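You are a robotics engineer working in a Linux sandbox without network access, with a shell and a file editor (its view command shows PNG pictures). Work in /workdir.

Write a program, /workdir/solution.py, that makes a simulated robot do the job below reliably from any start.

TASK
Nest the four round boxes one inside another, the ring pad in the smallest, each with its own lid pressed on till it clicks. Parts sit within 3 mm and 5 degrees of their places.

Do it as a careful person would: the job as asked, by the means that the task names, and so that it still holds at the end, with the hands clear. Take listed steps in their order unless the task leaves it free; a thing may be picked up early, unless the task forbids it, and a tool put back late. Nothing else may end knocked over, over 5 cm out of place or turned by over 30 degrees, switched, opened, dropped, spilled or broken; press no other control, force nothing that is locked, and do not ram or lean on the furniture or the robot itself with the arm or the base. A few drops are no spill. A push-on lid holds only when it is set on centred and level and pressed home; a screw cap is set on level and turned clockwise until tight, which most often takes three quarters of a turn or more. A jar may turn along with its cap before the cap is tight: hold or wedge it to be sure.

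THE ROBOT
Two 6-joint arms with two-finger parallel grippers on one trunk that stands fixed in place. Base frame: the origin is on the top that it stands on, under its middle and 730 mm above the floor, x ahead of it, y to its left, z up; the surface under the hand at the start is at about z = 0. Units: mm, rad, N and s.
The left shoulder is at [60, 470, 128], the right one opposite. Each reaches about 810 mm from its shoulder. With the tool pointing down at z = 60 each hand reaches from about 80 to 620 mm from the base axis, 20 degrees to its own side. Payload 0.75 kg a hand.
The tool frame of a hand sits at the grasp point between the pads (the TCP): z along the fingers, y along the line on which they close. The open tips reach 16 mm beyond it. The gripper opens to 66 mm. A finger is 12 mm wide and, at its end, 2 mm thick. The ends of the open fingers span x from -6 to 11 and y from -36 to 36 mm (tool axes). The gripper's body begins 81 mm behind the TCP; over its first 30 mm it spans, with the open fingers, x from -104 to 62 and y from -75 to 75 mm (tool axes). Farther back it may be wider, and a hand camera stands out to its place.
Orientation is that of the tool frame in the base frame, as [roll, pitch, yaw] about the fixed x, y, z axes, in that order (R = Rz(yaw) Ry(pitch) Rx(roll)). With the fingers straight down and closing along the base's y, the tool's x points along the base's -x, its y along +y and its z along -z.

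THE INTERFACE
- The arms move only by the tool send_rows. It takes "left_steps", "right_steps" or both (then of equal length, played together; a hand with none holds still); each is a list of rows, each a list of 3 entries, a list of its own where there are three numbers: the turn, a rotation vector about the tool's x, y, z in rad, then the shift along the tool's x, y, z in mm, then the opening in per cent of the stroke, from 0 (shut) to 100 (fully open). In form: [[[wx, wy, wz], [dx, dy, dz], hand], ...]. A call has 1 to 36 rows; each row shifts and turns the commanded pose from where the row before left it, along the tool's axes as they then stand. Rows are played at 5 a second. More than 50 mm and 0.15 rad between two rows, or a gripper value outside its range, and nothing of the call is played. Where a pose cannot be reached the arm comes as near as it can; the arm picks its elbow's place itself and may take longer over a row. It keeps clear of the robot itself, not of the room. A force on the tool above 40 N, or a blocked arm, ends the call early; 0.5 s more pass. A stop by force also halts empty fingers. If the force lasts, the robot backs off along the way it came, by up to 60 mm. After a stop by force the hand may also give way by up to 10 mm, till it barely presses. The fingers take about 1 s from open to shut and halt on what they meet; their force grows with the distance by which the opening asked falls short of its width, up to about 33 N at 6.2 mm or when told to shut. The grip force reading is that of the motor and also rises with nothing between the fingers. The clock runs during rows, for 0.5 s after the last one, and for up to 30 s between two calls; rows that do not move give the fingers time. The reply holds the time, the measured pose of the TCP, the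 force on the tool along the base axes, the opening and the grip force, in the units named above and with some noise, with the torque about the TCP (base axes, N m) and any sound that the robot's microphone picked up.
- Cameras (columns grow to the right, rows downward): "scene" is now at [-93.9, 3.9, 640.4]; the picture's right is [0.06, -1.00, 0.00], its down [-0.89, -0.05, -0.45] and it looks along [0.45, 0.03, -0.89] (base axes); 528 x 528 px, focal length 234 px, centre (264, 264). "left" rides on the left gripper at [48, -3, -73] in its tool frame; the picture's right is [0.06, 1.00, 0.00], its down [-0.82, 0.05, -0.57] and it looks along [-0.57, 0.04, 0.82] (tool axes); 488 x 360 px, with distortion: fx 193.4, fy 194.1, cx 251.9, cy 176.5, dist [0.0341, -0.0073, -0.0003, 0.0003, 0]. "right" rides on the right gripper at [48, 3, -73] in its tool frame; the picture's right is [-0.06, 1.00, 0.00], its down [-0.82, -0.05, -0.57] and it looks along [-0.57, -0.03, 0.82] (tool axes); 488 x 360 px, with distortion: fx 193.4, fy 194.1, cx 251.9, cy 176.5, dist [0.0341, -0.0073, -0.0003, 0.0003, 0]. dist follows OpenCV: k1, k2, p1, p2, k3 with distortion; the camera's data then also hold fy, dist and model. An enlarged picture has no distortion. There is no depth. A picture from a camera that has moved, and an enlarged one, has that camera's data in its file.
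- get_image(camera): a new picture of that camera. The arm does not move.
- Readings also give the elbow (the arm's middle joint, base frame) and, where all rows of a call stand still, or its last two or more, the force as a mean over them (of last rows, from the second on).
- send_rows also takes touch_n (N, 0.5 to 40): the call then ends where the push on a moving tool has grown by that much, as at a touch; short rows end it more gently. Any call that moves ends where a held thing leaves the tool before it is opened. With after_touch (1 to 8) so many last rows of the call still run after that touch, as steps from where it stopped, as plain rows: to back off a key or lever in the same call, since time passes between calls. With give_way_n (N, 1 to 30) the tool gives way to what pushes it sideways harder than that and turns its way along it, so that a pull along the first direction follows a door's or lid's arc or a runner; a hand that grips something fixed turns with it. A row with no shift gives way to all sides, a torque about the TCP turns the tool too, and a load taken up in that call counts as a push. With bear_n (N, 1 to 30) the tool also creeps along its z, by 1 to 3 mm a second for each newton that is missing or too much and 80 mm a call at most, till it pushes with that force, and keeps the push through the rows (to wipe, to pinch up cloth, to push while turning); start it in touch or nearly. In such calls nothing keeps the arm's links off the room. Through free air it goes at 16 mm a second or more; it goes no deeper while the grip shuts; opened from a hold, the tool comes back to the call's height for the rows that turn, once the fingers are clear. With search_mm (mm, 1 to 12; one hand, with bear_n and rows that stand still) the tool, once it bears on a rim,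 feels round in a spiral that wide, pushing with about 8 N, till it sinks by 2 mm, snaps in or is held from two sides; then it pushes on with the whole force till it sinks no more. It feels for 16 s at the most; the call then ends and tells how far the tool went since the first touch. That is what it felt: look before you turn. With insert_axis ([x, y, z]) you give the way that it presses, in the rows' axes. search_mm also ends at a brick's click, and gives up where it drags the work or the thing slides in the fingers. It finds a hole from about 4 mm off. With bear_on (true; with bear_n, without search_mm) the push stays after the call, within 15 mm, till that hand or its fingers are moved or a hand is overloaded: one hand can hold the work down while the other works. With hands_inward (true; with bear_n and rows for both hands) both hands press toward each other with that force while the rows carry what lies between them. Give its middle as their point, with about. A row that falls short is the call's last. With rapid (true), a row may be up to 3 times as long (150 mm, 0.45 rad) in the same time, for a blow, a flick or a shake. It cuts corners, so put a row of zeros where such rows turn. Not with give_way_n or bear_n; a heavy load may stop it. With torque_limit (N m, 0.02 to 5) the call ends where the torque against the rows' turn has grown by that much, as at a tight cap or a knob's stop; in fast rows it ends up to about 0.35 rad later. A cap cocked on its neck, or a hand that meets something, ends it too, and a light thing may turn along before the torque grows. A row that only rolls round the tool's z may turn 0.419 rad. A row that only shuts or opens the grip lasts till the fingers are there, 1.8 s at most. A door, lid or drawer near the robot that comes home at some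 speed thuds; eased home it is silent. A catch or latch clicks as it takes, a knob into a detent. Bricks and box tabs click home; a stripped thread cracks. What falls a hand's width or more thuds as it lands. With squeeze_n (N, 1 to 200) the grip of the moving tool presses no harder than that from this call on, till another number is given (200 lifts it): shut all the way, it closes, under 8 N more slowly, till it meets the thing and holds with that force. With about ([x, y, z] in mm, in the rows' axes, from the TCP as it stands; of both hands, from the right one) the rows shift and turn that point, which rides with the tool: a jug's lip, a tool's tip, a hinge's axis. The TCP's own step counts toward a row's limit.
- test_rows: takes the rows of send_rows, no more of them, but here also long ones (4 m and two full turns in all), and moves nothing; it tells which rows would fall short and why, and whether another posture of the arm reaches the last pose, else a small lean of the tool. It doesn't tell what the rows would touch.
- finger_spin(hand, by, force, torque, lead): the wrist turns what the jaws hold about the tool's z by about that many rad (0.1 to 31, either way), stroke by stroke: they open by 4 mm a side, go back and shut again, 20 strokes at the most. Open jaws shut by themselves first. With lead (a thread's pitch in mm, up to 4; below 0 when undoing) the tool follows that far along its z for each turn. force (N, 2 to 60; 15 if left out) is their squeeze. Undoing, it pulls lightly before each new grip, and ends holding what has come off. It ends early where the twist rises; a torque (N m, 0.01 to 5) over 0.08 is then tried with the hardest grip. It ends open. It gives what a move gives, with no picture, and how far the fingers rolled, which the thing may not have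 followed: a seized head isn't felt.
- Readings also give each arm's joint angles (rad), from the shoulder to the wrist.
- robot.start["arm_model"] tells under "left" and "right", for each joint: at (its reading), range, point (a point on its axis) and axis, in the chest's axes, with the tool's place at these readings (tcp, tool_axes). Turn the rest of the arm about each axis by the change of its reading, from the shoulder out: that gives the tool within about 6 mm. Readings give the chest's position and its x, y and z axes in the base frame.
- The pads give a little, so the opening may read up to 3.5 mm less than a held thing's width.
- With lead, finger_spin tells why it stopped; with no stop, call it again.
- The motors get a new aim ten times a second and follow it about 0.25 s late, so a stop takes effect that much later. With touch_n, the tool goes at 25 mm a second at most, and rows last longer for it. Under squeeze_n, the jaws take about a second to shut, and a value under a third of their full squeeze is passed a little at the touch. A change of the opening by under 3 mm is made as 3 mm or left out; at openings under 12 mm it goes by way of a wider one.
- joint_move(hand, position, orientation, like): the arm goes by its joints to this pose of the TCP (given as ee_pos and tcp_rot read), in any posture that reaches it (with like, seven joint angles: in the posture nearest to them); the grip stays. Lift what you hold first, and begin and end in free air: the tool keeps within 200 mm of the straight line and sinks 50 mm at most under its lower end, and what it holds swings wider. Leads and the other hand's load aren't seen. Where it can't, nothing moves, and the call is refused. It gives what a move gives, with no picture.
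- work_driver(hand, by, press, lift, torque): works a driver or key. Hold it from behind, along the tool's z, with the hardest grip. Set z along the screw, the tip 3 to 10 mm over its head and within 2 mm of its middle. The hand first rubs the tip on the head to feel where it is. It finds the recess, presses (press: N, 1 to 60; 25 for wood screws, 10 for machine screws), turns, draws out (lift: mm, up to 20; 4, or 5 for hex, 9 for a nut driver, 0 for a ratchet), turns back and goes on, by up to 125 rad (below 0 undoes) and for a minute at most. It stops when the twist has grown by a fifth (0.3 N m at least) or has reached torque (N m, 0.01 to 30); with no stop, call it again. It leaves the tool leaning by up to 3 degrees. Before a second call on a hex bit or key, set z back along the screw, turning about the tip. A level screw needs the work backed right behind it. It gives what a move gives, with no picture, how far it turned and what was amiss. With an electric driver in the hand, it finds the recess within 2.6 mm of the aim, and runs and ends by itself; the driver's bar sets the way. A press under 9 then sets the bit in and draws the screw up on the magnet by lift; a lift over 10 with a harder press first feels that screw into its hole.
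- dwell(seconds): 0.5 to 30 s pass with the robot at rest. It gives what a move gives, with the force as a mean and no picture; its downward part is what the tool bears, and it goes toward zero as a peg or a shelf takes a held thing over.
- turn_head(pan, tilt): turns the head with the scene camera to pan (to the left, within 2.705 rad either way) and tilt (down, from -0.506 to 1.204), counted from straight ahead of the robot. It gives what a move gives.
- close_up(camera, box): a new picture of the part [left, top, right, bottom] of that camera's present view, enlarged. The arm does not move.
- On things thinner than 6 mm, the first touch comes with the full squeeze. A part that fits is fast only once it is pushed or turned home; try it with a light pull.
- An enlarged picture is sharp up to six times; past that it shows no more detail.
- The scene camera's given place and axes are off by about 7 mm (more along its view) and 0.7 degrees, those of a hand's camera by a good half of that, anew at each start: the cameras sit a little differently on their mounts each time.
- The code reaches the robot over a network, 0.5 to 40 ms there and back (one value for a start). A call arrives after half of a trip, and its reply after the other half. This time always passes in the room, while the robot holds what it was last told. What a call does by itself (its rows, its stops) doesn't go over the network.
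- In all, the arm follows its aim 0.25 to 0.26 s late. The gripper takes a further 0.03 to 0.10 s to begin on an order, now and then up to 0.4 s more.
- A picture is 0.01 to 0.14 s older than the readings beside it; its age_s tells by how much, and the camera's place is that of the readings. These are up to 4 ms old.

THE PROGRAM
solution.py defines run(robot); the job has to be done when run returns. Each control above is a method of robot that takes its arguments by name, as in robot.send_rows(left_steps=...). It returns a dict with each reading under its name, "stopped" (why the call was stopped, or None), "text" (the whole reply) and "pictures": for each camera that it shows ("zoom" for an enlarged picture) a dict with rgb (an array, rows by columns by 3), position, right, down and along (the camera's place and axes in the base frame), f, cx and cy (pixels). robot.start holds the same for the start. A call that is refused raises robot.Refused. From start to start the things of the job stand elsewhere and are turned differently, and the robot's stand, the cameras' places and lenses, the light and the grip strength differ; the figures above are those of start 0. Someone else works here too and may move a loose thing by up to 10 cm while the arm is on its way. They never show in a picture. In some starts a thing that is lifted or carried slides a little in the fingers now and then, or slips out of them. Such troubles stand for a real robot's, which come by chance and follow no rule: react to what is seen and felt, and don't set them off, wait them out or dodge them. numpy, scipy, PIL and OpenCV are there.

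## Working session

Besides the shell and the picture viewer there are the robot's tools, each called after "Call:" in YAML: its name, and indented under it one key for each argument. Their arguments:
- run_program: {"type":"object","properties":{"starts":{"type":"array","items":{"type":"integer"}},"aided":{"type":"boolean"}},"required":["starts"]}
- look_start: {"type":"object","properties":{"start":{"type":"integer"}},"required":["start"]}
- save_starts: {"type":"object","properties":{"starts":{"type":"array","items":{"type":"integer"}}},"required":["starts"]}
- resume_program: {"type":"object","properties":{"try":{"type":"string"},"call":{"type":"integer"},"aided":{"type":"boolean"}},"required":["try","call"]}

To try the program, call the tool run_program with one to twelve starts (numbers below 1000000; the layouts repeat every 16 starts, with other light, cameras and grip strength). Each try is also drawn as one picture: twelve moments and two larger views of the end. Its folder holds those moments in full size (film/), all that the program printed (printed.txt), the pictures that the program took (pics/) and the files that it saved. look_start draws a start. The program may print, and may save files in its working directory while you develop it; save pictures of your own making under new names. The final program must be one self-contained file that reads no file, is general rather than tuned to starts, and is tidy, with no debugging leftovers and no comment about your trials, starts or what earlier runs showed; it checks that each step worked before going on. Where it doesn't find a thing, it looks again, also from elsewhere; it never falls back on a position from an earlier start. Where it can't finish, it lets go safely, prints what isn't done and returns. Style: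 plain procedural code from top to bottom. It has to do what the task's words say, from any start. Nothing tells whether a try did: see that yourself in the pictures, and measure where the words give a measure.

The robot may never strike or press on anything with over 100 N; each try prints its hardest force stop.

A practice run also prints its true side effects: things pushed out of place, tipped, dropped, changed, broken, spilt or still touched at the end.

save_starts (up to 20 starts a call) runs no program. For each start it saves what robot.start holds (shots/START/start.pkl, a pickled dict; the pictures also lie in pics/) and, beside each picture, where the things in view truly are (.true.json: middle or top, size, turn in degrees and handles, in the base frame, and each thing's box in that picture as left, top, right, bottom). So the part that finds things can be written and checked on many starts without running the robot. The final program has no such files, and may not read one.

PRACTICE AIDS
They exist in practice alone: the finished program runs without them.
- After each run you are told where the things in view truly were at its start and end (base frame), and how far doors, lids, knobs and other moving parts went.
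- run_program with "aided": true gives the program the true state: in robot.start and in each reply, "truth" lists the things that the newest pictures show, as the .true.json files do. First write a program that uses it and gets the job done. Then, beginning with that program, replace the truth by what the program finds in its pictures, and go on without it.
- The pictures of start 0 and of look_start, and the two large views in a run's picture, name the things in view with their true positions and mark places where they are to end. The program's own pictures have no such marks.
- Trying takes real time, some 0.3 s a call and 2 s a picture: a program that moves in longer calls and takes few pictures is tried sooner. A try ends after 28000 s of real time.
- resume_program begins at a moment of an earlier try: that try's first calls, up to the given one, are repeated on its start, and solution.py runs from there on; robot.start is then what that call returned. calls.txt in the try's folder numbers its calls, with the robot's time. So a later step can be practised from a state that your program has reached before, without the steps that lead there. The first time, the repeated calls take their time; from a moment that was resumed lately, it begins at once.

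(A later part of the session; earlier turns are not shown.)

```bash
cd /workdir && cat src/p2.py src/p3.py
```

```text
# ---------------------------------------------------------------- moving

def new_friction():
    """A joint rests short of its command by an offset, a share of its load, and a band in the way it came."""
    lag = np.array([[0, 0, 2.2], [5.5, -25, 16.3], [-5.2, 0, 6.5], [0, 0, 2.4], [0, 0, 4.1], [0, 0, 2.0]]) / 1000
    return Record(lag=lag, cov=np.array([np.diag(0.2 * np.abs(row) + [0.001, 0, 0]) ** 2 for row in lag]))


def lag_terms(hand, q, way):
    load = np.r_[1, abs(weight_levers(hand, q)[0]), 1, 1, 1, 1]
    return np.c_[np.ones(6), load, load * way]


def command_for(hand, q, way):
    return q + np.sum(hand.friction.lag * lag_terms(hand, q, way), axis=1)


def learn_friction(hand, goal, way):
    friction = hand.friction
    for j, row in enumerate(lag_terms(hand, goal, way)):
        friction.cov[j] += np.diag([0.0005, 0, 0.0002]) ** 2
        if way[j]:
            gain = friction.cov[j] @ row / (row @ friction.cov[j] @ row + 0.0028 ** 2)
            friction.lag[j] += gain * np.clip(goal[j] - hand.q[j], -0.01, 0.01)
            friction.cov[j] -= np.outer(gain, row @ friction.cov[j])


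def note(world, reply):
    """Take in a reply's readings."""
    for hand in world.hands:
        R = Rotation.from_euler('xyz', reply[hand.name + '_tcp_rot']).as_matrix()
        q = solve(read_pose, hand, np.array(reply[hand.name + '_ee_pos']), R,
                  np.array(reply[hand.name + '_joint angles'])[JOINTS])
        keep = 0.85 * np.exp(-length(q - hand.q) / 0.4)
        nearby = slice(hand.slot.stop - 6, hand.slot.stop)
        world.state[nearby] *= keep
        world.cov[nearby, :] *= keep
        world.cov[:, nearby] *= keep
        world.cov[nearby, nearby] += np.diag(ARM_DOUBT[-6:] ** 2) * (1 - keep ** 2)
        hand.q, hand.gap = q, reply[hand.name + '_finger_gap']
        hand.force = np.array(reply[hand.name + '_ft_force'])
    heard = ' '.join(line for line in reply['text'].lower().splitlines() if line.startswith('heard'))
    world.clicked |= 'snap' in heard or 'click' in heard
    refresh(world)


def lose_load(world, hand):
    part, hand.load = hand.load, None
    put(world, part, part.p, np.eye(3), np.ones(6))
    part.known = False


def play(world, hand, commands, **options):
    """Command these joint angles, one set a row."""
    rows = []
    for q in commands:
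        p, R = read_pose(hand, q)[:2]
        shift, spin = p - hand.command.p, turn_vector(R @ hand.command.R.T)
        count = int(max(length(shift) / 48, length(spin) / 0.14)) + 1
        for i in range(count):
            axes = turn(spin * i / count) @ hand.command.R
            rows.append([(spin @ axes / count).tolist(), (shift @ axes / count).tolist(), hand.opening / STROKE * 100])
        hand.command = Record(p=p, R=R, q=q)
    hand.parked = False
    for first in range(0, len(rows), 36):
        reply = world.robot.send_rows(**{hand.name + '_steps': rows[first:first + 36]}, **options)
        note(world, reply)
        why = reply['stopped'] or ('out of reach' in reply['text'] and 'a pose is out of reach')
        if why:
            p, R = read_pose(hand, hand.q)[:2]
            hand.command = Record(p=p, R=R, q=hand.q)
            if hand.load is not None and 'left the tool' in why:
                lose_load(world, hand)
            raise RuntimeError(f'the {hand.name} arm was stopped: {why}')


def follow(world, hand, path, learn=True):
    """Move the joints along the path, leading each by its friction, and leave them at ease."""
    start, turning_point, way = hand.q, hand.q.copy(), np.zeros(6)
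    commands = []
    for q in path:
        moving = np.abs(q - turning_point) > 0.0004
        way = np.where(moving, np.sign(q - turning_point), way)
        turning_point = np.where(moving, q, turning_point)
        if not commands:
            commands.append(command_for(hand, start, 0.7 * way))
        commands.append(command_for(hand, q, way))
    play(world, hand, commands + commands[-1:] * 2 + [command_for(hand, path[-1], 0.2 * way)])
    trace_move(world, hand, start, path[-1], way, commands[-1], learn)
    if learn:
        learn_friction(hand, path[-1], way)


def straight(hand, p, R, speed, start=None):
    """Joint angles along a straight line, one set a row, easing in and out."""
    q = hand.q if start is None else start
    p0, R0 = true_pose(hand, q)[:2]
    spin = turn_vector(R @ R0.T)
    count = int(max(length(p - p0), 250 * length(spin)) / (0.2 * speed) * 1.3) + 2
    path = []
    for t in np.linspace(0, 1, count + 1)[1:]:
        t -= 0.8 * np.sin(2 * np.pi * t) / (2 * np.pi) * (0.4 if t < 0.5 else 1)
        q = solve(true_pose, hand, p0 + t * (p - p0), turn(t * spin) @ R0, q)
        path.append(q)
    return path


def move(world, hand, p, R, speed=60, learn=True):
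    follow(world, hand, straight(hand, p, R, speed), learn)


def set_opening(world, hand, opening, **options):
    hand.opening = opening
    play(world, hand, [hand.command.q] * 3, **options)


def bearing_of(hand, p):
    return np.arctan2(*(p - hand.shoulder)[1::-1])


def stretch(hand, p, R):
    return length(p - WRIST * R[:, 2] - hand.shoulder)


def within_reach(hand, p, R):
    """The tool's axes, leaning outwards as far as it takes to reach p."""
    outwards = turn(0.01 * np.cross(unit(level(p - hand.shoulder)), UP))
    for _ in range(90):
        if stretch(hand, p, R) <= REACH:
            break
        R = outwards @ R
    return R


def safe_height(world, hand):
    """How high the fingertips must be for hand and load to pass over everything."""
    top = max([BOARD] + [part.p[2] + part.h + (KNOB_H if part.kind == 'lid' else 0)
                         for part in known_parts(world) if part.holder is None])
    if hand.load is None:
        return max(top + 35, 140)
    return top + 22 + hand.load.under + np.max((hand.p - hand.load.p) @ hand.load.R[:, 2])


def travel(world, hand, p, R):
    """Go up, across and down to a pose."""
    height = safe_height(world, hand)
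    speed = 200 if hand.load is None else 130
    path = [hand.q]
    if hand.p[2] < height - 3:
        above = level(hand.p) + height * UP
        path += straight(hand, above, within_reach(hand, above, hand.R), speed * 0.7)
    above = level(p) + max(height, p[2]) * UP
    bearing = bearing_of(hand, above)
    roll = turn_vector(aim(bearing).T @ turn_onto(R[:, 2], -UP) @ R)[2]
    mirror = hand.axes[0, 2]
    start, guess = path[-1], np.array([mirror * bearing, 0.2, 1.3, 0, 1.6, mirror * roll])
    end = solve(true_pose, hand, above, within_reach(hand, above, R), guess)
    count = int(np.max(np.abs(end - start) * [550, 450, 350, 250, 250, 250]) / (0.2 * speed)) + 3
    for t in (1 - np.cos(np.linspace(0, np.pi, count + 1)[1:])) / 2:
        q = start + t * (end - start)
        p_now, R_now = true_pose(hand, q)[:2]
        if p_now[2] < height - 4:
            p_now[2] = height - 4
            q = solve(true_pose, hand, p_now, within_reach(hand, p_now, R_now), q)
        path.append(q)
    if p[2] < height - 1:
        path += straight(hand, p, R, speed * 0.6, path[-1])
    follow(world, hand, path)


def rest_place(hand):
    return hand.shoulder * [1, 1, 0] + [270, -0.04 * hand.shoulder[1], 200]


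def park(world, hand):
    """Take a hand out of the way."""
    if not hand.parked:
        travel(world, hand, rest_place(hand) - 16 * UP, aim(0))
        hand.parked = True


def reach_out(world, hand, p, R):
    """Travel to a pose, with the other hand out of the way."""
    for other in world.hands:
        if other is not hand:
            park(world, other)
    travel(world, hand, p, R)


def take_command(world, hand, p):
    """Go to a pose by the joints; that also makes the commanded pose known."""
    R = aim(bearing_of(hand, p))
    note(world, world.robot.joint_move(hand=hand.name, position=p.tolist(), like=np.insert(hand.q, 2, 0).tolist(),
                                       orientation=Rotation.from_matrix(R).as_euler('xyz').tolist()))
    hand.command = Record(p=p, R=R, q=solve(read_pose, hand, p, R, hand.q))


def find_fingertips(world, hand):
    """Place the hand's camera by where it sees the corners of the fingertips."""
    for opening, inwards in ((42, 0), (27, 0.25), (52, 0.5), (34, -0.3)):
        take_command(world, hand, rest_place(hand) - [0, inwards * hand.shoulder[1], 0])
        set_opening(world, hand, opening)
        picture = world.robot.close_up(camera=hand.name, box=[150, 70, 350, 218])['pictures']['zoom']
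        view = new_view(picture, hand.mount, world.gains[hand.name])
        rgb = cv2.GaussianBlur(view.rgb, (0, 0), 1.0)
        bright = rgb.max(2)
        between = (np.median(bright[:120]) + np.median(bright[-50:, :60])) / 2
        dark = ((bright < between) & (np.ptp(rgb, axis=2) < 0.25 * bright + 5)).astype(np.float32)
        rays, misfit = [], 0
        for side in (-1, 1):
            corner = project(view, np.array([5, side * hand.gap / 2, 0]))
            wedge = np.zeros((41, 41), np.uint8)
            fill_hull(wedge, project(view, finger_points(hand.gap, side, 0.2, 28)) - corner + 20)
            match = cv2.matchTemplate(dark, wedge.astype(np.float32) / 255, cv2.TM_SQDIFF) / wedge.size
            left, top = np.maximum(corner - 85, 0).astype(int)
            least, _, at, _ = cv2.minMaxLoc(match[top:top + 130, left:left + 130])
            ray = hand.mount.R @ np.r_[(np.add(at, [left + 20, top + 20]) - view.centre) / view.f, 1]
            rays.append(ray / ray[2])
            misfit = max(misfit, least)
        skew, span, _ = rays[1] - rays[0]
        place = [5, 0, 0] - np.mean(rays, axis=0) * (hand.gap + 0.35) / span
        trace('tips', hand.name, misfit, skew / span, place - hand.mount.p)
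        if misfit < 0.08 and abs(skew / span) < 0.03 and length(place - hand.mount.p) < 18:
            hand.mount.p, hand.parked = place, inwards <= 0
            refresh(world)
            return
    raise RuntimeError(f'the {hand.name} camera does not show the fingertips')


# ---------------------------------------------------------------- looking at the work

def look(world, hand, parts, reach=4, scene=False):
    """Measure these parts with a hand's camera, and perhaps the scene camera too. Gives those that are missed."""
    for part in parts:
        jostle(world, part, 0.3)
    points = np.vstack([around(part, reach + 4) for part in parts])
    views = [take(world, eye, points) for eye in [hand.eye] + [world.eye] * scene]
    missed = names(observe(world, views, reach))
    for part in parts:  # trace(
        trace('  ', part.name, '%d/%d' % (part.met, part.expected), part.p, 'axis', (part.R[:2, 2] * 1000).round(), *(['held', hand.R.T @ (part.p - hand.p), (hand.R.T @ part.R[:, 2] * 1000)[:2].round()] if part.holder else []))
    return [part for part in parts if part.name in missed]


def check_place(world, hand, part, reach, others=(), scene=False):
    """Measure a part that must be in plain view."""
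    look(world, hand, [part, *others], reach, scene)
    if not is_seen(part):
        forget(world, part)
        search_all(world, [take(world, hand.eye)])
        raise RuntimeError(f'the {part.name} is not where it should be')


def check_rest(world, hand, part):
    """See from close by how a part rests. From afar, a small one looks level even if it leans over an edge."""
    axis = part.R[:, 2]
    search(world, [take(world, hand.eye, around(part, 15))], part, [level(part.p) + BOARD * UP])
    if angle_between(axis, part.R[:, 2]) > 0.15:
        raise RuntimeError(f'the {part.name} does not lie as it seemed to')


def hold_doubt(hand, size):
    """How a load may shift and turn in the fingers."""
    loose = 1 if hand.grasp.side else 0.2
    return size * np.array([1, loose, 1, 0.03 * loose, 0.03, 0.03])


def check_load(world, hand, others=(), reach=4):
    """Measure how the load sits in the fingers, and the parts that it is going to."""
    for wide in (reach, 14):
        loosen(world, hand.load, hold_doubt(hand, wide / 4))
        missed = look(world, hand, [hand.load, *others], wide, True)
        if hand.load.met > 0.55 * hand.load.expected:
            break
    if hand.gap < 0.4 * hand.grasp.width or missed:
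        raise RuntimeError(f'the {(missed or [hand.load])[0].name} is not where it should be')


def find_arm(world, hand):
    """Learn the first of an arm's errors from two wide views of the parts."""
    teal, hand.opening = world.parts['teal box'], STROKE
    for far in (0, 1):
        p = level(hand.shoulder + (0.6 + 0.15 * far) * (teal.p - hand.shoulder)) + (190 - 30 * far) * UP
        reach_out(world, hand, p, aim(bearing_of(hand, p) + (0.5 - far) * 0.8, 0.1 + 0.1 * far))
        views, state, cov = [take(world, hand.eye)], world.state, world.cov
        for shift in ((0, 0), (18, 0), (-18, 0), (0, 18), (0, -18)):
            world.state, world.cov = state.copy(), cov.copy()
            world.state[hand.slot.start + 10:hand.slot.start + 12] += shift
            refresh(world)
            observe(world, views, 12 if far else 28)
            if sum(part.met for part in known_parts(world)) > 0.5 * sum(part.expected for part in known_parts(world)):
                break
        else:
            world.state, world.cov = state, cov
            refresh(world)
            raise RuntimeError(f'the {hand.name} camera does not show the parts as the scene camera does')


def look_for(world, part):
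    """Search for a part from the scene camera's clear view, and then from above with the hands' cameras."""
    if part.known:
        return
    for hand in world.hands:
        park(world, hand)
    survey(world)
    places = [level(part.p)] + [np.array([x, y, 0]) for y in (0, 180, -180, 320, -320) for x in (220, 440)]
    for place in places:
        hand = min(world.hands, key=lambda hand: apart(hand.shoulder, place))
        p = place + 40 * unit(level(hand.shoulder - place)) + 150 * UP
        R = within_reach(hand, p, aim(bearing_of(hand, p), 0.15))
        if not part.known and hand.ready and p[0] > 150 and 250 < stretch(hand, p, R) <= REACH:
            reach_out(world, hand, p, R)
            views = [take(world, hand.eye)]
            observe(world, views)
            search_all(world, views)
    if not part.known:
        part.not_at = []
        raise RuntimeError(f'the {part.name} is nowhere to be seen')


# ---------------------------------------------------------------- planning

def new_grasp(part, lean, side):
    """A lid is taken by its knob, a wide box by the wall on one side, and a small thing gently across its top."""
    if part.kind == 'lid':
        point, width, squeeze = [0, 0, part.h + 3 + 5 * np.sin(abs(lean))], 2 * KNOB_R, 200
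    elif side:
        width, squeeze = part.top - part.inner, 200
        point = [0, side * (part.inner + width / 2), part.h - 11 - part.r / 9]
    else:
        point, width, squeeze = [0, 0, 0.63 * part.h], 2 * part.r, 7
    axes = aim(0, lean)
    return Record(lean=lean, side=side, foot=-(point @ axes), axis=UP @ axes, width=width, squeeze=squeeze,
                  opening=width + 15, release=width + 10)


def tool_pose(grasp, bearing, foot, axis=UP):
    """The hand's pose when the part that it holds has this foot and axis."""
    R = aim(bearing, grasp.lean)
    R = turn_onto(R @ grasp.axis, axis) @ R
    return foot - R @ grasp.foot, R


def clearance(world, part, p, R, opening):
    """How far the hand stays from everything but this part."""
    points = np.vstack([finger_points(opening, -1, 0.25), finger_points(opening, 1, 0.25), body_points()]) @ R.T + p
    gaps = [length(level(points)) - POST_R, 3 * (points[:, 2] - BOARD)]
    for other in known_parts(world):
        if other.name != part.name:
            local = (points - other.p) @ other.R
            radius = length(local[:, :2])
            top = other.h + (KNOB_H if other.kind == 'lid' else 0)
            aside = other.inner - radius if apart(p, other.p) < other.inner else radius - other.r
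            gaps.append(np.maximum(aside, local[:, 2] - top))
    return np.min(gaps)


def best_bearing(world, hand, part, grasp, foot, axis, height, opening, shy=0.0):
    """The cost of the best way to hold the part at this place and up to this height above, and its bearing."""
    natural, best = bearing_of(hand, foot), (np.inf, 0.0)
    for off in sorted(np.radians(np.arange(-90, 91, 15)), key=abs):
        cost = 0.5 * off ** 2
        if cost > best[0]:
            break
        p, R = tool_pose(grasp, natural + off, foot, axis)
        p = p + shy * unit(level(foot - p))
        far = max(stretch(hand, p, R), stretch(hand, p + height * UP, R))
        if far < REACH and stretch(hand, p, R) > 200:
            room = clearance(world, part, p, R, opening)
            cost += 3 * ramp(room, 16, 0) ** 2 + 0.3 * ramp(far, 540, REACH)
            if room > 1.5 and cost < best[0]:
                best = cost, natural + off
    return best


def best_plan(world, part, foot, height=30, shy=0.0):
    """The best hand and grasp to take the part to this place. The cost is infinite if there is none."""
    sides = (-1, 1) if part.kind == 'box' and part.r > SMALL else (0,)
    choices = [(hand, new_grasp(part, lean, side)) for lean in LEANS for hand in world.hands for side in sides]
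    best = Record(cost=np.inf)
    for hand, grasp in [(part.holder, part.holder.grasp)] if part.holder else choices:
        cost, taking = 8 * grasp.lean ** 2 + 0.15 * hand.parked, None
        if cost < best.cost and not part.holder:
            more, taking = best_bearing(world, hand, part, grasp, part.p, part.R[:, 2], 20, grasp.opening)
            cost += more
        if cost < best.cost:
            more, bearing = best_bearing(world, hand, part, grasp, foot, UP, height, grasp.release, shy)
            if cost + more < best.cost:
                best = Record(cost=cost + more, hand=hand, grasp=grasp, taking=taking, bearing=bearing, foot=foot)
    return best


def free_spots(world, part):
    """Places where the part could stand, each with the share of bare board under it."""
    spots = np.mgrid[100:480:20.0, -340:341:20.0, BOARD:BOARD + 1].reshape(3, -1).T
    for other in known_parts(world):
        if other is not part:
            spots = spots[apart(spots, other.p) > other.r + part.r + 10]
    spots = spots[length(level(spots)) > POST_R + part.r + 30]
    angle = np.arange(12) * np.pi / 6
    rings = spots[:, None] + min(part.r, 30) * np.c_[np.cos(angle), np.sin(angle), 0 * angle]
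    wood = [sample(likeness(view.rgb, 'wood').astype(np.float32) * (1 - view.hidden), project(view, rings))
            for view in world.views]
    return zip(spots + part.under * UP, np.max(wood, axis=0).mean(1))


def best_detour(world, part, *onward):
    """The best plan to stand the part on a free spot, from where it can be taken onward."""
    best = Record(cost=np.inf)
    for spot, wood in sorted(free_spots(world, part), key=lambda pair: apart(pair[0], part.p)):
        cost = 8 * (1 - wood) + apart(spot, part.p) / 200
        if cost < best.cost and onward:
            cost += best_plan(world, Record(**{**vars(part), 'p': spot, 'R': np.eye(3), 'holder': None}), *onward).cost
        if cost < best.cost:
            plan = best_plan(world, part, spot)
            plan.cost += cost
            best = plan if plan.cost < best.cost else best
    if best.cost == np.inf:
        raise RuntimeError(f'no hand can take the {part.name} to its place')
    return best
```

```bash
cd /workdir && cat src/p4.py src/dbg.py src/x8.py
```

```text
# ---------------------------------------------------------------- taking and setting down

def rise(world, hand, height, speed=45):
    p = hand.p + height * UP
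    move(world, hand, p, within_reach(hand, p, hand.R), speed)


def settle(world, hand, p, R, tolerance, tries):
    """Bring the hand as near to a pose as its friction allows."""
    for _ in range(tries):
        if apart(p, hand.p) > tolerance or abs(p[2] - hand.p[2]) > 1.5:
            move(world, hand, p, R, 20)


def pick(world, part, plan):
    """Close in on the part under the hand's camera and grip it."""
    hand, grasp = plan.hand, plan.grasp

    def pose(height):
        p, R = tool_pose(grasp, plan.taking, part.p + height * part.R[:, 2], part.R[:, 2])
        return p, within_reach(hand, p, R)

    trace('PICK', part.name, hand.name, 'lean', grasp.lean, 'side', grasp.side, 'bearings', plan.taking, plan.bearing, 'cost', plan.cost)
    hand.opening, hand.grasp = grasp.opening, grasp
    reach_out(world, hand, *pose(60))
    if part.r < SMALL and overhang(world, part.p)[0] > -8 and container_of(world, part) is None:
        check_rest(world, hand, part)
    loosen(world, part, [3, 3, 2, 0.04, 0.04, 0.001])
    for height, reach in ((27, 9), (0, 3)):
        check_place(world, hand, part, reach)
        move(world, hand, *pose(height), 45)
    settle(world, hand, *pose(0), 1.5, 2)
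    set_opening(world, hand, 0, squeeze_n=grasp.squeeze)
    trace('gap', hand.gap, 'of', grasp.width)
    if not 0.4 * grasp.width < hand.gap < grasp.width + 3:
        raise RuntimeError(f'the fingers missed the {part.name}')
    # The fingers centre and align the part in the direction in which they close.
    across = hand.R[:, 1]
    p = part.p + across * ((hand.p + hand.R @ grasp.foot - part.p) @ across)
    axis = unit(part.R[:, 2] - across * (part.R[:, 2] @ across))
    put(world, part, p, turn_onto(part.R[:, 2], axis) @ part.R, hold_doubt(hand, 2), hand)
    hand.load, part.placed = part, False


def load_pose(plan, foot):
    """The hand's pose that holds its load level with the foot at this place."""
    hand = plan.hand
    held = Record(lean=plan.grasp.lean, foot=(hand.load.p - hand.p) @ hand.R, axis=hand.load.R[:, 2] @ hand.R)
    p, R = tool_pose(held, plan.bearing, foot)
    for _ in range(3):
        R = within_reach(hand, p, R)
        p = foot - R @ held.foot
    return p, R


def bring(world, plan, target, spot, heights):
    """Lift the load and lower it by stages to spot(height), looking at it and the target at each."""
    hand = plan.hand
    rise(world, hand, 30)
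    check_load(world, hand, reach=9)
    travel(world, hand, *load_pose(plan, spot(heights[0])))
    for height in heights[1:]:
        check_load(world, hand, [target])
        move(world, hand, *load_pose(plan, spot(height)), 35)
    check_load(world, hand, [target], 3)


def let_go(world, hand):
    """Open the fingers and draw them up and away."""
    part, hand.load = hand.load, None
    put(world, part, part.p, np.eye(3), [2, 2, 2, 0.04, 0.04, 0.001])
    for box in known_parts(world):
        if is_inside(part, box):
            jostle(world, box, 2)
    set_opening(world, hand, hand.grasp.release)
    rise(world, hand, 40)


def set_down(world, plan, spot, tolerance):
    """Lower the load onto its spot, and again if it lands too far off."""
    hand = plan.hand
    for _ in range(5):
        settle(world, hand, *load_pose(plan, spot + 4 * UP), tolerance + 0.3, 2)
        move(world, hand, *load_pose(plan, spot - 1.5 * UP), 15, learn=False)
        if apart(hand.load.p, spot) < tolerance:
            break
    let_go(world, hand)


def set_aside(world, part, *onward):
    """Stand a part, held already or not, on a free spot of the board."""
    plan = best_detour(world, part, *onward)
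    hand = plan.hand
    trace('ASIDE', part.name, plan.foot, plan.cost)
    if part.holder is None:
        pick(world, part, plan)
        rise(world, hand, 30)
        check_load(world, hand, reach=9)
    reach_out(world, hand, *load_pose(plan, plan.foot + 20 * UP))
    set_down(world, plan, plan.foot, 3)
    check_place(world, hand, part, 9, scene=True)


def fetch(world, part, *goal):
    """Grip a part so that it can go to the goal, first standing it elsewhere if that takes another hand or grasp."""
    for _ in range(3):
        plan = best_plan(world, part, *goal)
        if plan.cost < np.inf:
            pick(world, part, plan)
            return plan
        set_aside(world, part, *goal)
    raise RuntimeError(f'no hand can take the {part.name} to its place')


def press(world, hand):
    """Push straight down, harder and harder, till the lid clicks."""
    start = hand.command.q
    bend = -jacobian(hand.p, true_pose(hand, hand.q)[2], hand.joints)[2]
    bend /= bend @ bend
    for depth in np.arange(3, 40, 2.5):
        if not world.clicked:
            play(world, hand, [start + (depth - 1.25) * bend] + [start + depth * bend] * 2)
            trace('press', depth, hand.p, hand.force, world.clicked)
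    move(world, hand, hand.p, hand.R, learn=False)


# ---------------------------------------------------------------- the steps of the job

def slack(part, box):
    """How far off the middle of a box a part may stand. An open box only has to leave room for its lid."""
    return box.inner - part.r - 4.5 if part.kind == 'box' else 2.5


def off_middle(part, box):
    """The heart of a closed box lies between its own middle and that of its contents, so errors do not add up."""
    return apart(part.p + part.heart, box.p)


def check_nested(world, hand, part, box, tolerance=np.inf):
    """Note and tell whether the part stands on the box's floor, near enough to its middle."""
    check_place(world, hand, part, 8, [box], True)
    trace('RESULT', part.name, part.p + part.heart - floor_of(box) - part.under * UP, tilt_of(part))
    stands = container_of(world, part) is box and stands_flat(world, part)
    part.placed = stands and off_middle(part, box) < min(tolerance, slack(part, box))
    if part.placed and part.under:
        world.parts[box.colour + ' lid'].heart = 0.55 * level(part.p + part.heart - box.p)
    return part.placed


def hover_over(world, box):
    """Take a hand to where it looks into a box and can reach down into it. Gives that hand."""
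    probe = Record(name=box.name, kind='probe', r=15, h=0, p=rim_of(box) + 8 * UP, R=np.eye(3), holder=None)
    plan = best_plan(world, probe, probe.p)
    if plan.cost == np.inf:
        raise RuntimeError(f'no hand can reach into the {box.name}')
    plan.hand.opening, plan.hand.grasp = plan.grasp.opening, plan.grasp
    reach_out(world, plan.hand, *tool_pose(plan.grasp, plan.taking, probe.p + 27 * UP))
    return plan.hand


def poke(world, hand, points):
    """Lead the shut fingertips through these points till they are held up, and lift them. Gives how far they got."""
    R = hand.R
    set_opening(world, hand, 0)
    for p in points:
        move(world, hand, p, R, 20, learn=False)
        if hand.p[2] > p[2] + 4.5:
            break
    reached = hand.p
    rise(world, hand, 45)
    set_opening(world, hand, 45)
    return reached


def lower_pad(world, pad, box):
    """Lower the pad into the box as far as the fingers can go, and let it slide down. Gives the hand."""
    plan = fetch(world, pad, rim_of(box) - 7 * UP, 40)
    hand = plan.hand
    bring(world, plan, box, lambda height: rim_of(box) + height * UP, (35, 15, 4))
    settle(world, hand, *load_pose(plan, rim_of(box) + 4 * UP), 0.7, 4)
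    depth = hand.p[2] - pad.p[2] - 1.5 - 5 * np.sin(abs(plan.grasp.lean))
    move(world, hand, *load_pose(plan, rim_of(box) - depth * UP), 12, learn=False)
    trace('pad', pad.p - rim_of(box), depth)
    let_go(world, hand)
    return hand


def press_pad(world, hand, pad, box):
    """Push the fingertips into the box, and tell whether the pad is home: it then stops them just under the rim."""
    pad.known = False
    check_place(world, hand, box, 8, scene=True)
    way = hand.R[:, 2] / -hand.R[2, 2]
    reached = poke(world, hand, [rim_of(box) + depth * way for depth in (-18, 8, 11, 14)])
    trace('RESULT pad felt at', reached - floor_of(box))
    return -1.5 < (rim_of(box) - reached)[2] < 6.5


def insert_pad(world, pad, box):
    """Put the pad into the box and press it home. A pad that is not in sight may have fallen in already."""
    if pad.known or not press_pad(world, hover_over(world, box), pad, box):
        look_for(world, pad)
        if not press_pad(world, lower_pad(world, pad, box), pad, box):
            raise RuntimeError(f'the {pad.name} does not sit in the {box.name}')
    del world.parts[pad.name]


def nudge(world, box, outer):
    """Push an open box from within towards the middle of the one that it stands in, if it needs that."""
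    hand = hover_over(world, box)
    if not check_nested(world, hand, box, outer):
        way = unit(level(outer.p - box.p))
        start = rim_of(box) + (box.inner - 16) * way
        poke(world, hand, [start + 15 * UP, start - 10 * UP, start - 10 * UP + (off_middle(box, outer) + 4) * way])
        put(world, box, floor_of(outer) - 4 * way, np.eye(3), [3, 3, 1, 0.01, 0.01, 0.001])
        check_nested(world, hand, box, outer)


def nest_open_box(world, box, outer):
    """Stand an open box in the next one, off the middle by the room that the outer finger needs."""
    if container_of(world, box) is outer and stands_flat(world, box):
        nudge(world, box, outer)
        return
    plan = fetch(world, box, floor_of(outer), outer.h - 20, SHY)
    aside = SHY * unit(level(floor_of(outer) - load_pose(plan, floor_of(outer))[0]))

    def spot(height):
        return floor_of(outer) + height * UP + aside * (1 - 0.6 * ramp(height, 25, outer.h))

    clear = safe_height(world, plan.hand) - (plan.hand.p - box.p + floor_of(outer))[2]
    bring(world, plan, outer, spot, (clear, outer.h - 15, 22, 5))
    set_down(world, plan, spot(0), 1.4)
    check_nested(world, plan.hand, box, outer)


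def close_box(world, lid, box):
    """Slide the lid onto its box and press till it clicks. From then on the lid stands for the closed box."""
    seat = lid.h - FLOOR
    plan = fetch(world, lid, rim_of(box) - seat * UP, 40)
    hand, outer = plan.hand, container_of(world, box) or box

    def spot(height):
        return rim_of(box) + height * UP + 0.35 * ramp(height, 4, 15) * level(outer.p - box.p)

    world.clicked = False
    bring(world, plan, box, spot, (35, 15, 4))
    try:
        for _ in range(4):
            settle(world, hand, *load_pose(plan, spot(4)), 0.7, 4)
            move(world, hand, *load_pose(plan, spot(-7.5)), 12, learn=False)
            trace('lid', lid.p - rim_of(box))
            if lid.p[2] < spot(-4)[2]:
                move(world, hand, *load_pose(plan, spot(-seat)), 12, learn=False)
                trace('lid', lid.p - rim_of(box))
                press(world, hand)
                break
            move(world, hand, *load_pose(plan, spot(12)), 20)
            loosen(world, box, [2, 2, 0.5, 0.005, 0.005, 0.001])
            check_load(world, hand, [box])
    finally:
        if world.clicked:
            lid.under = box.h - seat
            for part in with_contents(world, box):
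                del world.parts[part.name]
    if not world.clicked:
        raise RuntimeError(f'the {lid.name} did not click')
    let_go(world, hand)
    check_place(world, hand, lid, 5, scene=True)
    trace('CLOSED', lid.name, lid.p - box.p - lid.under * UP, tilt_of(lid))
    if tilt_of(lid) > 0.07 or abs(lid.p[2] - lid.under - box.p[2]) > 3:
        raise RuntimeError(f'the {lid.name} is not level on its box')


def centre_closed_box(world, lid, outer):
    """Take a closed box by its knob and stand it in the middle of the next one."""
    def spot(height):
        return floor_of(outer) - lid.heart + (lid.under + height) * UP

    inside = is_inside(lid, outer)
    plan = fetch(world, lid, spot(0), 10 if inside else outer.h + 10)
    if inside:
        rise(world, plan.hand, 5, 15)
        check_load(world, plan.hand, [outer])
    else:
        bring(world, plan, outer, spot, (105, outer.h + 8, 20, 5))
    set_down(world, plan, spot(0), 0.6)
    check_nested(world, plan.hand, lid, outer, 1.0 + 0.4 * world.repeats)


# ---------------------------------------------------------------- the job

STEPS = [(insert_pad, 'grey pad', 'purple box', 'the ring pad in the purple box'),
         (close_box, 'purple lid', 'purple box', 'the lid on the purple box'),
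         (nest_open_box, 'pink box', 'teal box', 'the pink box in the teal one'),
         (nest_open_box, 'yellow box', 'pink box', 'the yellow box in the pink one'),
         (centre_closed_box, 'purple lid', 'yellow box', 'the purple box in the middle of the yellow one'),
         (close_box, 'yellow lid', 'yellow box', 'the lid on the yellow box'),
         (centre_closed_box, 'yellow lid', 'pink box', 'the yellow box in the middle of the pink one'),
         (close_box, 'pink lid', 'pink box', 'the lid on the pink box'),
         (centre_closed_box, 'pink lid', 'teal box', 'the pink box in the middle of the teal one'),
         (close_box, 'teal lid', 'teal box', 'the lid on the teal box')]


def new_part(world, name):
    """A part's pose is that of its foot. Under a lid that is on hangs its box; not_at lists where it was missed."""
    colour, kind = name.split()
    r, top, inner, h = SHAPES[name]
    return Record(name=name, colour=colour, kind=kind, r=r, top=top, inner=inner, h=h, under=0.0, known=False,
                  placed=False, heart=np.zeros(3), not_at=[], holder=None, base=np.eye(3),
                  slot=new_slot(world, np.ones(6)))


def new_hand(world, name):
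    """An arm's model, its camera, and what it holds."""
    start = world.robot.start
    model, chest = start['arm_model'][name], np.array(start['chest position'])
    points = np.array(model['point'])[JOINTS] + chest
    p = np.array(start[name + '_ee_pos'])
    R = Rotation.from_euler('xyz', start[name + '_tcp_rot']).as_matrix()
    eye = given_eye(start['pictures'][name])
    return Record(name=name, axes=unit(np.array(model['axis'])[JOINTS]), points=points, shoulder=points[1],
                  at=np.array(model['at'])[JOINTS], q=np.array(model['at'])[JOINTS],
                  tcp=np.array(model['tcp']) + chest, tool=nearest_rotation(model['tool_axes']),
                  mount=Record(p=R.T @ (eye.p - p) - TIP, R=R.T @ eye.R), eye=Record(name=name),
                  slot=new_slot(world, ARM_DOUBT), opening=STROKE, gap=STROKE, load=None, grasp=None, parked=True,
                  ready=False, friction=new_friction())


def new_world(robot):
    world = Record(robot=robot, state=np.zeros(0), cov=np.zeros((0, 0)), clicked=False, repeats=0)
    world.gains = {name: white_balance(picture) for name, picture in robot.start['pictures'].items()}
    world.hands = [new_hand(world, name) for name in ('left', 'right')]
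    world.parts = {name: new_part(world, name) for name in SHAPES}
    world.eye = Record(name='scene', slot=new_slot(world, np.ones(6)))
    eye = given_eye(robot.start['pictures']['scene'])
    put(world, world.eye, eye.p, eye.R, [6, 6, 7, 0.01, 0.01, 0.01])
    return world


def open_steps(world):
    """What is left to do. A part drops out of the world once it is pressed home or a lid has closed over it."""
    left = [(step, world.parts[name], world.parts[target], words) for step, name, target, words in STEPS
            if name in world.parts and target in world.parts]
    return [(step, part, box, words) for step, part, box, words in left
            if step is close_box or not part.placed or off_middle(part, box) > slack(part, box)]


def is_unsteady(world, box):
    """The smallest box is filled and closed where it stands, so it has to stand level and well on the board."""
    return box.r < SMALL and (tilt_of(box) > 0.1 or overhang(world, box.p)[0] > -5)


def get_ready(world):
    """Find the fingertips, the parts and the arms' errors."""
    for hand in world.hands:
        if not hand.ready:
            find_fingertips(world, hand)
    look_for(world, world.parts['teal box'])
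    for hand in world.hands:
        if not hand.ready:
            find_arm(world, hand)
            hand.ready = True


def clear_hands(world):
    """Put down what is held, and take both hands away from the work."""
    for hand in world.hands:
        if hand.load is not None and hand.gap < 0.4 * hand.grasp.width:
            lose_load(world, hand)
        if hand.load is None and hand.opening == 0 and hand.gap > 1:
            set_opening(world, hand, hand.grasp.release)
        park(world, hand)
        take_command(world, hand, rest_place(hand))
        if hand.load is not None:
            survey(world)
            set_aside(world, hand.load)
            park(world, hand)


def run(robot):
    robot = logged(robot)  # trace(
    world = new_world(robot)
    troubled, last = False, None
    for _ in range(40):
        try:
            if troubled:
                clear_hands(world)
            if not all(hand.ready for hand in world.hands):
                get_ready(world)
            survey(world)
            if not open_steps(world):
                break
            step, part, box, words = open_steps(world)[0]
            world.repeats, last = world.repeats + 1 if words == last else 0, words
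            if world.repeats > 6:
                break
            trace('STEP', words, world.repeats); checkpoint(world, '%s_%s_%d' % (step.__name__, part.colour, world.repeats))
            look_for(world, box)
            if step is not insert_pad:
                look_for(world, part)
            if is_unsteady(world, box):
                set_aside(world, box)
            else:
                step(world, part, box)
            troubled = False
        except Exception as trouble:
            print(f'Setback: {trouble}')
            trace('TROUBLE', trouble)
            troubled = True
        finally:  # trace(
            save_logs(robot)  # trace(
    for _ in range(3):
        try:
            clear_hands(world)
            break
        except Exception as trouble:
            print(f'Setback while clearing the hands: {trouble}')
    for *_, words in open_steps(world):
        print(f'Not done: {words}')
    save_logs(robot)  # trace(
import pickle, time
np.set_printoptions(precision=2, suppress=True, linewidth=200)
TRACE = []; MOVES = []; CLOCK = [0]; DRAW = [None]; ECHO = [False]
def trace(*a):
    s = '%5.0f ' % CLOCK[0] + ' '.join('%.3f' % x if isinstance(x, float) else str(x) for x in a); TRACE.append(s)
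    if ECHO[0]: print(s)
def trace_fit(world, views, parts, found, step):
    trace('   fit', views[0].eye.name, 'f%.0f' % views[0].f[0], ' '.join('%s:%d/%d' % (p.name[:2] + p.name.split()[1][0], p.met, p.expected) for p in parts if p.expected))
    if DRAW[0]: DRAW[0](world, views, parts, found, step)
def trace_move(world, hand, start, goal, way, command, learn):
    MOVES.append((hand.name, start, goal, way, command, hand.q.copy(), hand.friction.lag.copy(), hand.load is not None, weight_levers(hand, hand.q), learn))
    p, R = true_pose(hand, goal)[:2]
    trace('   move', hand.name[0], hand.p.round(1), 'short', (p - hand.p).round(1), ((goal - hand.q) * 1000).round(1), 'F', hand.force, 'st %.0f' % stretch(hand, p, R))
def logged(robot):
    log = []
    def add(name, kw, r):
        q = {k: v for k, v in r.items() if k != 'pictures'}
        q['pictures'] = {c: {k: v for k, v in p.items() if k != 'rgb'} for c, p in r.get('pictures', {}).items()}
        log.append(dict(call=name, kw=kw, r=q, line=len(TRACE)))
        CLOCK[0] = r.get('time', CLOCK[0])
        if name != 'start':
            extra = [l for l in r.get('text', '').splitlines() if not l.startswith(('time', 'left', 'right', 'chest', 'head'))]
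            if (extra and not q['pictures']) or r.get('stopped'): trace('   TEXT', len(log) - 1, r.get('stopped'), extra)
    def wrap(name):
        def f(**kw):
            r = getattr(robot, name)(**kw); add(name, kw, r); return r
        return f
    add('start', {}, robot.start)
    out = Record(start=robot.start, Refused=robot.Refused, log=log)
    for name in ('send_rows', 'test_rows', 'get_image', 'close_up', 'joint_move', 'dwell', 'turn_head'): setattr(out, name, wrap(name))
    return out
def checkpoint(world, name):
    robot = world.robot; world.robot = None; views = world.views; world.views = None
    start = {k: v for k, v in robot.start.items() if k != 'pictures'}
    start['pictures'] = {c: dict(p, rgb=p['rgb'].shape) for c, p in robot.start['pictures'].items()}
    pickle.dump((world, start), open('cp_%s.pkl' % name, 'wb')); world.robot = robot; world.views = views
    trace('CHECKPOINT', name, 'call', len(robot.log) - 1)
def save_logs(robot):
    pickle.dump(robot.log, open('log.pkl', 'wb')); pickle.dump(MOVES, open('moves.pkl', 'wb')); open('trace.txt', 'w').write('\n'.join(TRACE) + '\n')


_follow = follow; _S = dict(n=0, rng=None, seen=[])
def follow(world, hand, path, learn=True):
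    if _S['rng'] is None:
        _S['rng'] = rng = np.random.default_rng(int(world.robot.start['pictures']['scene']['rgb'].sum()) % 100000)
        _S['names'] = list(rng.choice(['grey pad', 'purple lid', 'pink box', 'yellow box', 'purple lid+', 'yellow lid', 'pink lid', 'teal lid'], 2, replace=False))
    if hand.load is not None and apart(true_pose(hand, path[-1])[0], hand.p) > 60:
        key = hand.load.name + ('+' if hand.load.under else '')
        if key in _S['names']:
            _S['names'].remove(key)
            share = _S['rng'].uniform(0.45, 0.9)
            _follow(world, hand, path[:int(len(path) * share)], False)
            trace('TROUBLE-INJECT drop', key, share, hand.load.p)
            set_opening(world, hand, hand.grasp.release); lose_load(world, hand)
            raise RuntimeError('injected drop')
    _follow(world, hand, path, learn)
```

```bash
cd /workdir && ./mk.sh && sed -n 402,420p src/p1.py && cat dev/ed.py && cat dev/replay.py && cat dev/outs.py && cat chk.sh tr.sh
```

```text
    top = part.p + part.h * axis
    back, front = facing < -0.02, facing > 0.05
    pieces = [(top + part.top * out[back], along[back], -out[back], 'rim' if part.inner else 'plain')]
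    if not part.under:
        pieces.append((part.p + part.r * out[front], along[front], axis + 0 * out[front], 'plain'))
    if part.kind == 'box':
        pieces += [(top + part.inner * out[half], along[half], out[half], sort)
                   for half, sort in ((~front, 'rim'), (front, 'plain'))]
    if part.kind == 'lid':
        pieces.append((top + part.top * out[front], along[front], -out[front], 'trim'))
    sight = eye.p - part.p
    sight = sight - axis * (sight @ axis)
    if length(sight) > 1.2 * part.r:
        heights = np.linspace(0.1, 0.9, max(3, int(part.h / part.r * count / 9)))[:, None] * part.h
        cos = part.r / length(sight)
        for side in (-1, 1):
            normal = cos * unit(sight) + side * np.sqrt(1 - cos * cos) * np.cross(axis, unit(sight))
            flank = part.p + part.r * normal + heights * axis
            pieces.append((flank, axis + 0 * flank, 0 * flank - normal, 'plain'))
def sub(f,a,b):
    f='/workdir/src/'+f+'.py';s=open(f).read(); assert s.count(a)==1,(f,s.count(a),a); open(f,'w').write(s.replace(a,b))
def between(f,a,b,new):
    f='/workdir/src/'+f+'.py';s=open(f).read();i=s.index(a);j=s.index(b,i);open(f,'w').write(s[:i]+new+s[j:])
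import re
def cut(f,name):
    f='/workdir/src/'+f+'.py';s=open(f).read();i=s.index('\ndef '+name+'(')+1
    m=re.search(r'\n\n\n(?=\S)',s[i:]); j=i+m.end() if m else len(s)
    open(f,'w').write(s[:i]+s[j:]); return s[i:j].rstrip('\n')+'\n\n\n'
def before(f,name,text):
    sub(f,'\ndef '+name+'(','\n'+text+'def '+name+'(')
"""replay.py RUN t0 t1 [own] : rerun a try's program on its logged replies and draw the fits between two times"""
from off import *
d=glob.glob('/workdir/runs/'+sys.argv[1]+'*')[0];t0,t1=float(sys.argv[2]),float(sys.argv[3])
src=open('/workdir/solution.py' if 'own' in sys.argv else d+'/solution.py').read()
S=types.ModuleType('S');open('/tmp/S.py','w').write(src);exec(compile(src,'/tmp/S.py','exec'),S.__dict__)
L=loadlog(d);k=[0]
class Done(BaseException): pass
def call(name):
    def f(**kw):
        k[0]+=1
        if k[0]>=len(L) or L[k[0]]['r'].get('time',0)>t1+.5: raise Done
        e=L[k[0]];assert e['call']==name,(k[0],name,e['call'])
        r=dict(e['r']);r['pictures']={c:pic(d,k[0],c) for c in e['r']['pictures']} if name in('get_image','close_up') else {}
        return r
    return f
robot=types.SimpleNamespace(start=start_of(d,L),Refused=KeyError,**{n:call(n) for n in ('send_rows','test_rows','get_image','close_up','joint_move','dwell','turn_head')})
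ims=[]
def draw(world,views,parts,found,step):
    if S.CLOCK[0]>=t0-.5:
        for v in views:
            im=overlay(S,world,v,found,step,k=1.3 if v.eye.name!='scene' else .9);cv2.putText(im,'%.0f'%S.CLOCK[0],(5,20),0,.6,(0,255,255),2)
            c=np.zeros((476,636,3),np.uint8);c[:im.shape[0],:im.shape[1]]=im[:476,:636];ims.append(c)
S.DRAW[0]=draw;S.save_logs=lambda r:None;S.checkpoint=lambda w,n:None
os.chdir('/tmp')
try: S.run(robot)
except Done: pass
except AssertionError as e: print("diverged",e)
print('\n'.join(l[:200] for l in S.TRACE if float(l[:5])>=t0-.5 and 'move' not in l))
ims=ims[:6]
while len(ims)%2: ims.append(ims[0]*0)
cv2.imwrite('/tmp/m.png',np.vstack([np.hstack(ims[i:i+2]) for i in range(0,len(ims),2)]))
import pickle,glob,numpy as np,re
np.set_printoptions(precision=0,suppress=True,linewidth=200)
n=0
for d in sorted(glob.glob('/workdir/runs/0[012]*')):
    try: L=pickle.load(open(d+'/log.pkl','rb')); T=open(d+'/trace.txt').read().split('\n')
    except Exception: continue
    n+=1
    for i,l in enumerate(L):
        if 'left the tool' in str(l['r'].get('stopped')):
            hand='left' if 'left_steps' in l['kw'] else 'right'
            rows=l['kw'][hand+'_steps']
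            picks=[t for t in T[:l.get('line',0)] if ' PICK ' in t]
            name=' '.join(picks[-1].split()[2:4]) if picks else '?'
            t0=picks[-1].split()[0] if picks else 0
            gaps=[t for t in T[:l.get('line',0)] if ' gap ' in t]
            key={'grey pad':'ring pad'}.get(name,name.replace(' ',' round '))
            later=[t for m in L[i:i+12] for t in (m['r'].get('truth') or []) if t['name']==key]
            before=[t for m in L[max(0,i-3):i] for t in (m['r'].get('truth') or []) if t['name']==key]
            print(d[14:],l['r']['time'],'grip@',gaps[-1].split()[0] if gaps else 0,name,re.search(r'row \d+',l['r']['stopped']).group(),'of',len(rows),np.array(l['r'][hand+'_ee_pos']),'before',before and np.array(before[-1]['centre']),'->',later and (np.array(later[-1]['centre']),later[-1]['tilt']))
print(n)
#!/bin/bash
cd /workdir; python3 dev/tru3.py $1 | sed 's/\.0//g; s/z \[31, 31, 39, 48\] tilt 0 lids \[47, 66, 84, 103\]/OK/'; python3 dev/slide.py $1
for d in runs/$1*; do s=$(grep -E "TROUBLE|MISSED|thud|STEP.* [2-9]$" $d/trace.txt | sed -E 's/ +/ /g' | cut -c1-60 | tr '\n' '|'); [ -n "$s" ] && echo "$(basename $d | cut -c10-) $s"; done
#!/bin/bash
grep -v "fit scene f[67]" /workdir/runs/$1*/trace.txt | cut -c1-${2:-200}
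```

Call:
run_program:
  starts: [40006,40002,147,110,117,149]
  aided: true

```text
start 40006: the program ran to its end; ended at 513 s after 346 calls; force stops 0; side effects: none; picture: runs/032_start40006/film.png
truly, at the start (base frame, mm): pink round box middle [184.0, -282.0, 45.0], turned 88.0 degrees; yellow round box middle [450.0, 141.0, 34.0], turned 77.0 degrees; purple round box middle [159.0, -158.0, 22.0], turned 40.0 degrees; ring pad middle [175.0, 23.0, 20.0], turned 5.0 degrees; teal round lid middle [223.0, 302.0, 28.0], turned -56.0 degrees; pink round lid middle [353.0, -273.0, 26.0], turned 5.0 degrees; yellow round lid middle [441.0, 296.0, 25.0], turned 149.0 degrees; purple round lid middle [435.0, -95.0, 23.0], turned 74.0 degrees; teal round box middle [295.0, 5.0, 57.0], turned -90.0 degrees; round box board middle [295.0, 5.0, 5.0], turned 90.0 degrees
truly, at the end (base frame, mm): teal round lid middle [295.0, 6.0, 103.0], turned -73.0 degrees

start 40002: the program ran to its end; ended at 566 s after 367 calls; force stops 0; side effects: none; picture: runs/032_start40002/film.png
truly, at the start (base frame, mm): pink round box middle [249.0, -391.0, 43.0], turned 157.0 degrees; yellow round box middle [486.0, 102.0, 34.0], turned 10.0 degrees; purple round box middle [204.0, -128.0, 22.0], turned 159.0 degrees; ring pad middle [237.0, 45.0, 20.0], turned 89.0 degrees; teal round lid middle [289.0, 256.0, 28.0], turned -72.0 degrees; pink round lid middle [484.0, -298.0, 26.0], turned -35.0 degrees; yellow round lid middle [480.0, 264.0, 23.0], turned -47.0 degrees; purple round lid middle [306.0, -182.0, 23.0], turned -19.0 degrees; teal round box middle [345.0, -45.0, 57.0], turned -90.0 degrees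; round box board middle [345.0, -45.0, 5.0], turned 90.0 degrees
truly, at the end (base frame, mm): teal round lid middle [346.0, -45.0, 103.0], turned -90.0 degrees; teal round box middle [346.0, -45.0, 57.0], turned -90.0 degrees; round box board middle [345.0, -45.0, 5.0], turned 90.0 degrees

start 147: the program ran to its end; ended at 622 s after 400 calls; force stops 0; side effects: none; picture: runs/032_start147/film.png
truly, at the start (base frame, mm): pink round box middle [136.0, -297.0, 45.0], turned 104.0 degrees; yellow round box middle [459.0, 117.0, 33.0], turned 103.0 degrees; purple round box middle [196.0, -159.0, 22.0], turned -119.0 degrees; ring pad middle [183.0, 91.0, 20.0], turned 167.0 degrees; teal round lid middle [233.0, 240.0, 28.0], turned -90.0 degrees; pink round lid middle [400.0, -288.0, 26.0], turned 35.0 degrees; yellow round lid middle [429.0, 346.0, 21.0], turned 129.0 degrees; purple round lid middle [432.0, 8.0, 23.0], turned 28.0 degrees; teal round box middle [295.0, 5.0, 57.0], turned -90.0 degrees; round box board middle [295.0, 5.0, 5.0], turned 90.0 degrees
truly, at the end (base frame, mm): teal round lid middle [295.0, 5.0, 103.0], turned -100.0 degrees

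start 110: the program ran to its end; ended at 502 s after 332 calls; force stops 0; side effects: none; picture: runs/032_start110/film.png
truly, at the start (base frame, mm): pink round box middle [127.0, -276.0, 44.0], turned 149.0 degrees; yellow round box middle [439.0, 66.0, 34.0], turned -23.0 degrees; purple round box middle [183.0, -140.0, 22.0], turned -117.0 degrees; ring pad middle [145.0, -15.0, 20.0], turned -152.0 degrees; teal round lid middle [217.0, 234.0, 28.0], turned -78.0 degrees; pink round lid middle [378.0, -177.0, 26.0], turned 98.0 degrees; yellow round lid middle [435.0, 235.0, 25.0], turned 123.0 degrees; purple round lid middle [260.0, -201.0, 23.0], turned 98.0 degrees; teal round box middle [295.0, 5.0, 57.0], turned -90.0 degrees; round box board middle [295.0, 5.0, 5.0], turned 90.0 degrees
truly, at the end (base frame, mm): teal round lid middle [296.0, 5.0, 103.0], turned -85.0 degrees

start 117: the program ran to its end; ended at 469 s after 320 calls; force stops 0; side effects: none; picture: runs/032_start117/film.png
truly, at the start (base frame, mm): pink round box middle [170.0, -280.0, 45.0], turned -28.0 degrees; yellow round box middle [390.0, 170.0, 34.0], turned -90.0 degrees; purple round box middle [190.0, -120.0, 22.0], turned -90.0 degrees; ring pad middle [147.0, -23.0, 20.0], turned 41.0 degrees; teal round lid middle [219.0, 325.0, 28.0], turned 31.0 degrees; pink round lid middle [392.0, -256.0, 26.0], turned -48.0 degrees; yellow round lid middle [426.0, 288.0, 25.0], turned 28.0 degrees; purple round lid middle [405.0, -105.0, 23.0], turned -90.0 degrees; teal round box middle [295.0, 5.0, 57.0], turned -90.0 degrees; round box board middle [295.0, 5.0, 5.0], turned 90.0 degrees
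truly, at the end (base frame, mm): teal round lid middle [295.0, 5.0, 103.0], turned 10.0 degrees

start 149: the program ran to its end; ended at 479 s after 322 calls; force stops 0; side effects: none; picture: runs/032_start149/film.png
truly, at the start (base frame, mm): pink round box middle [170.0, -280.0, 45.0], turned -28.0 degrees; yellow round box middle [390.0, 170.0, 34.0], turned -90.0 degrees; purple round box middle [190.0, -120.0, 22.0], turned -90.0 degrees; ring pad middle [147.0, -23.0, 20.0], turned 41.0 degrees; teal round lid middle [219.0, 325.0, 28.0], turned 31.0 degrees; pink round lid middle [392.0, -256.0, 26.0], turned -48.0 degrees; yellow round lid middle [426.0, 288.0, 25.0], turned 28.0 degrees; purple round lid middle [405.0, -105.0, 23.0], turned -90.0 degrees; teal round box middle [295.0, 5.0, 57.0], turned -90.0 degrees; round box board middle [295.0, 5.0, 5.0], turned 90.0 degrees
truly, at the end (base frame, mm): teal round lid middle [295.0, 6.0, 103.0], turned 10.0 degrees
```

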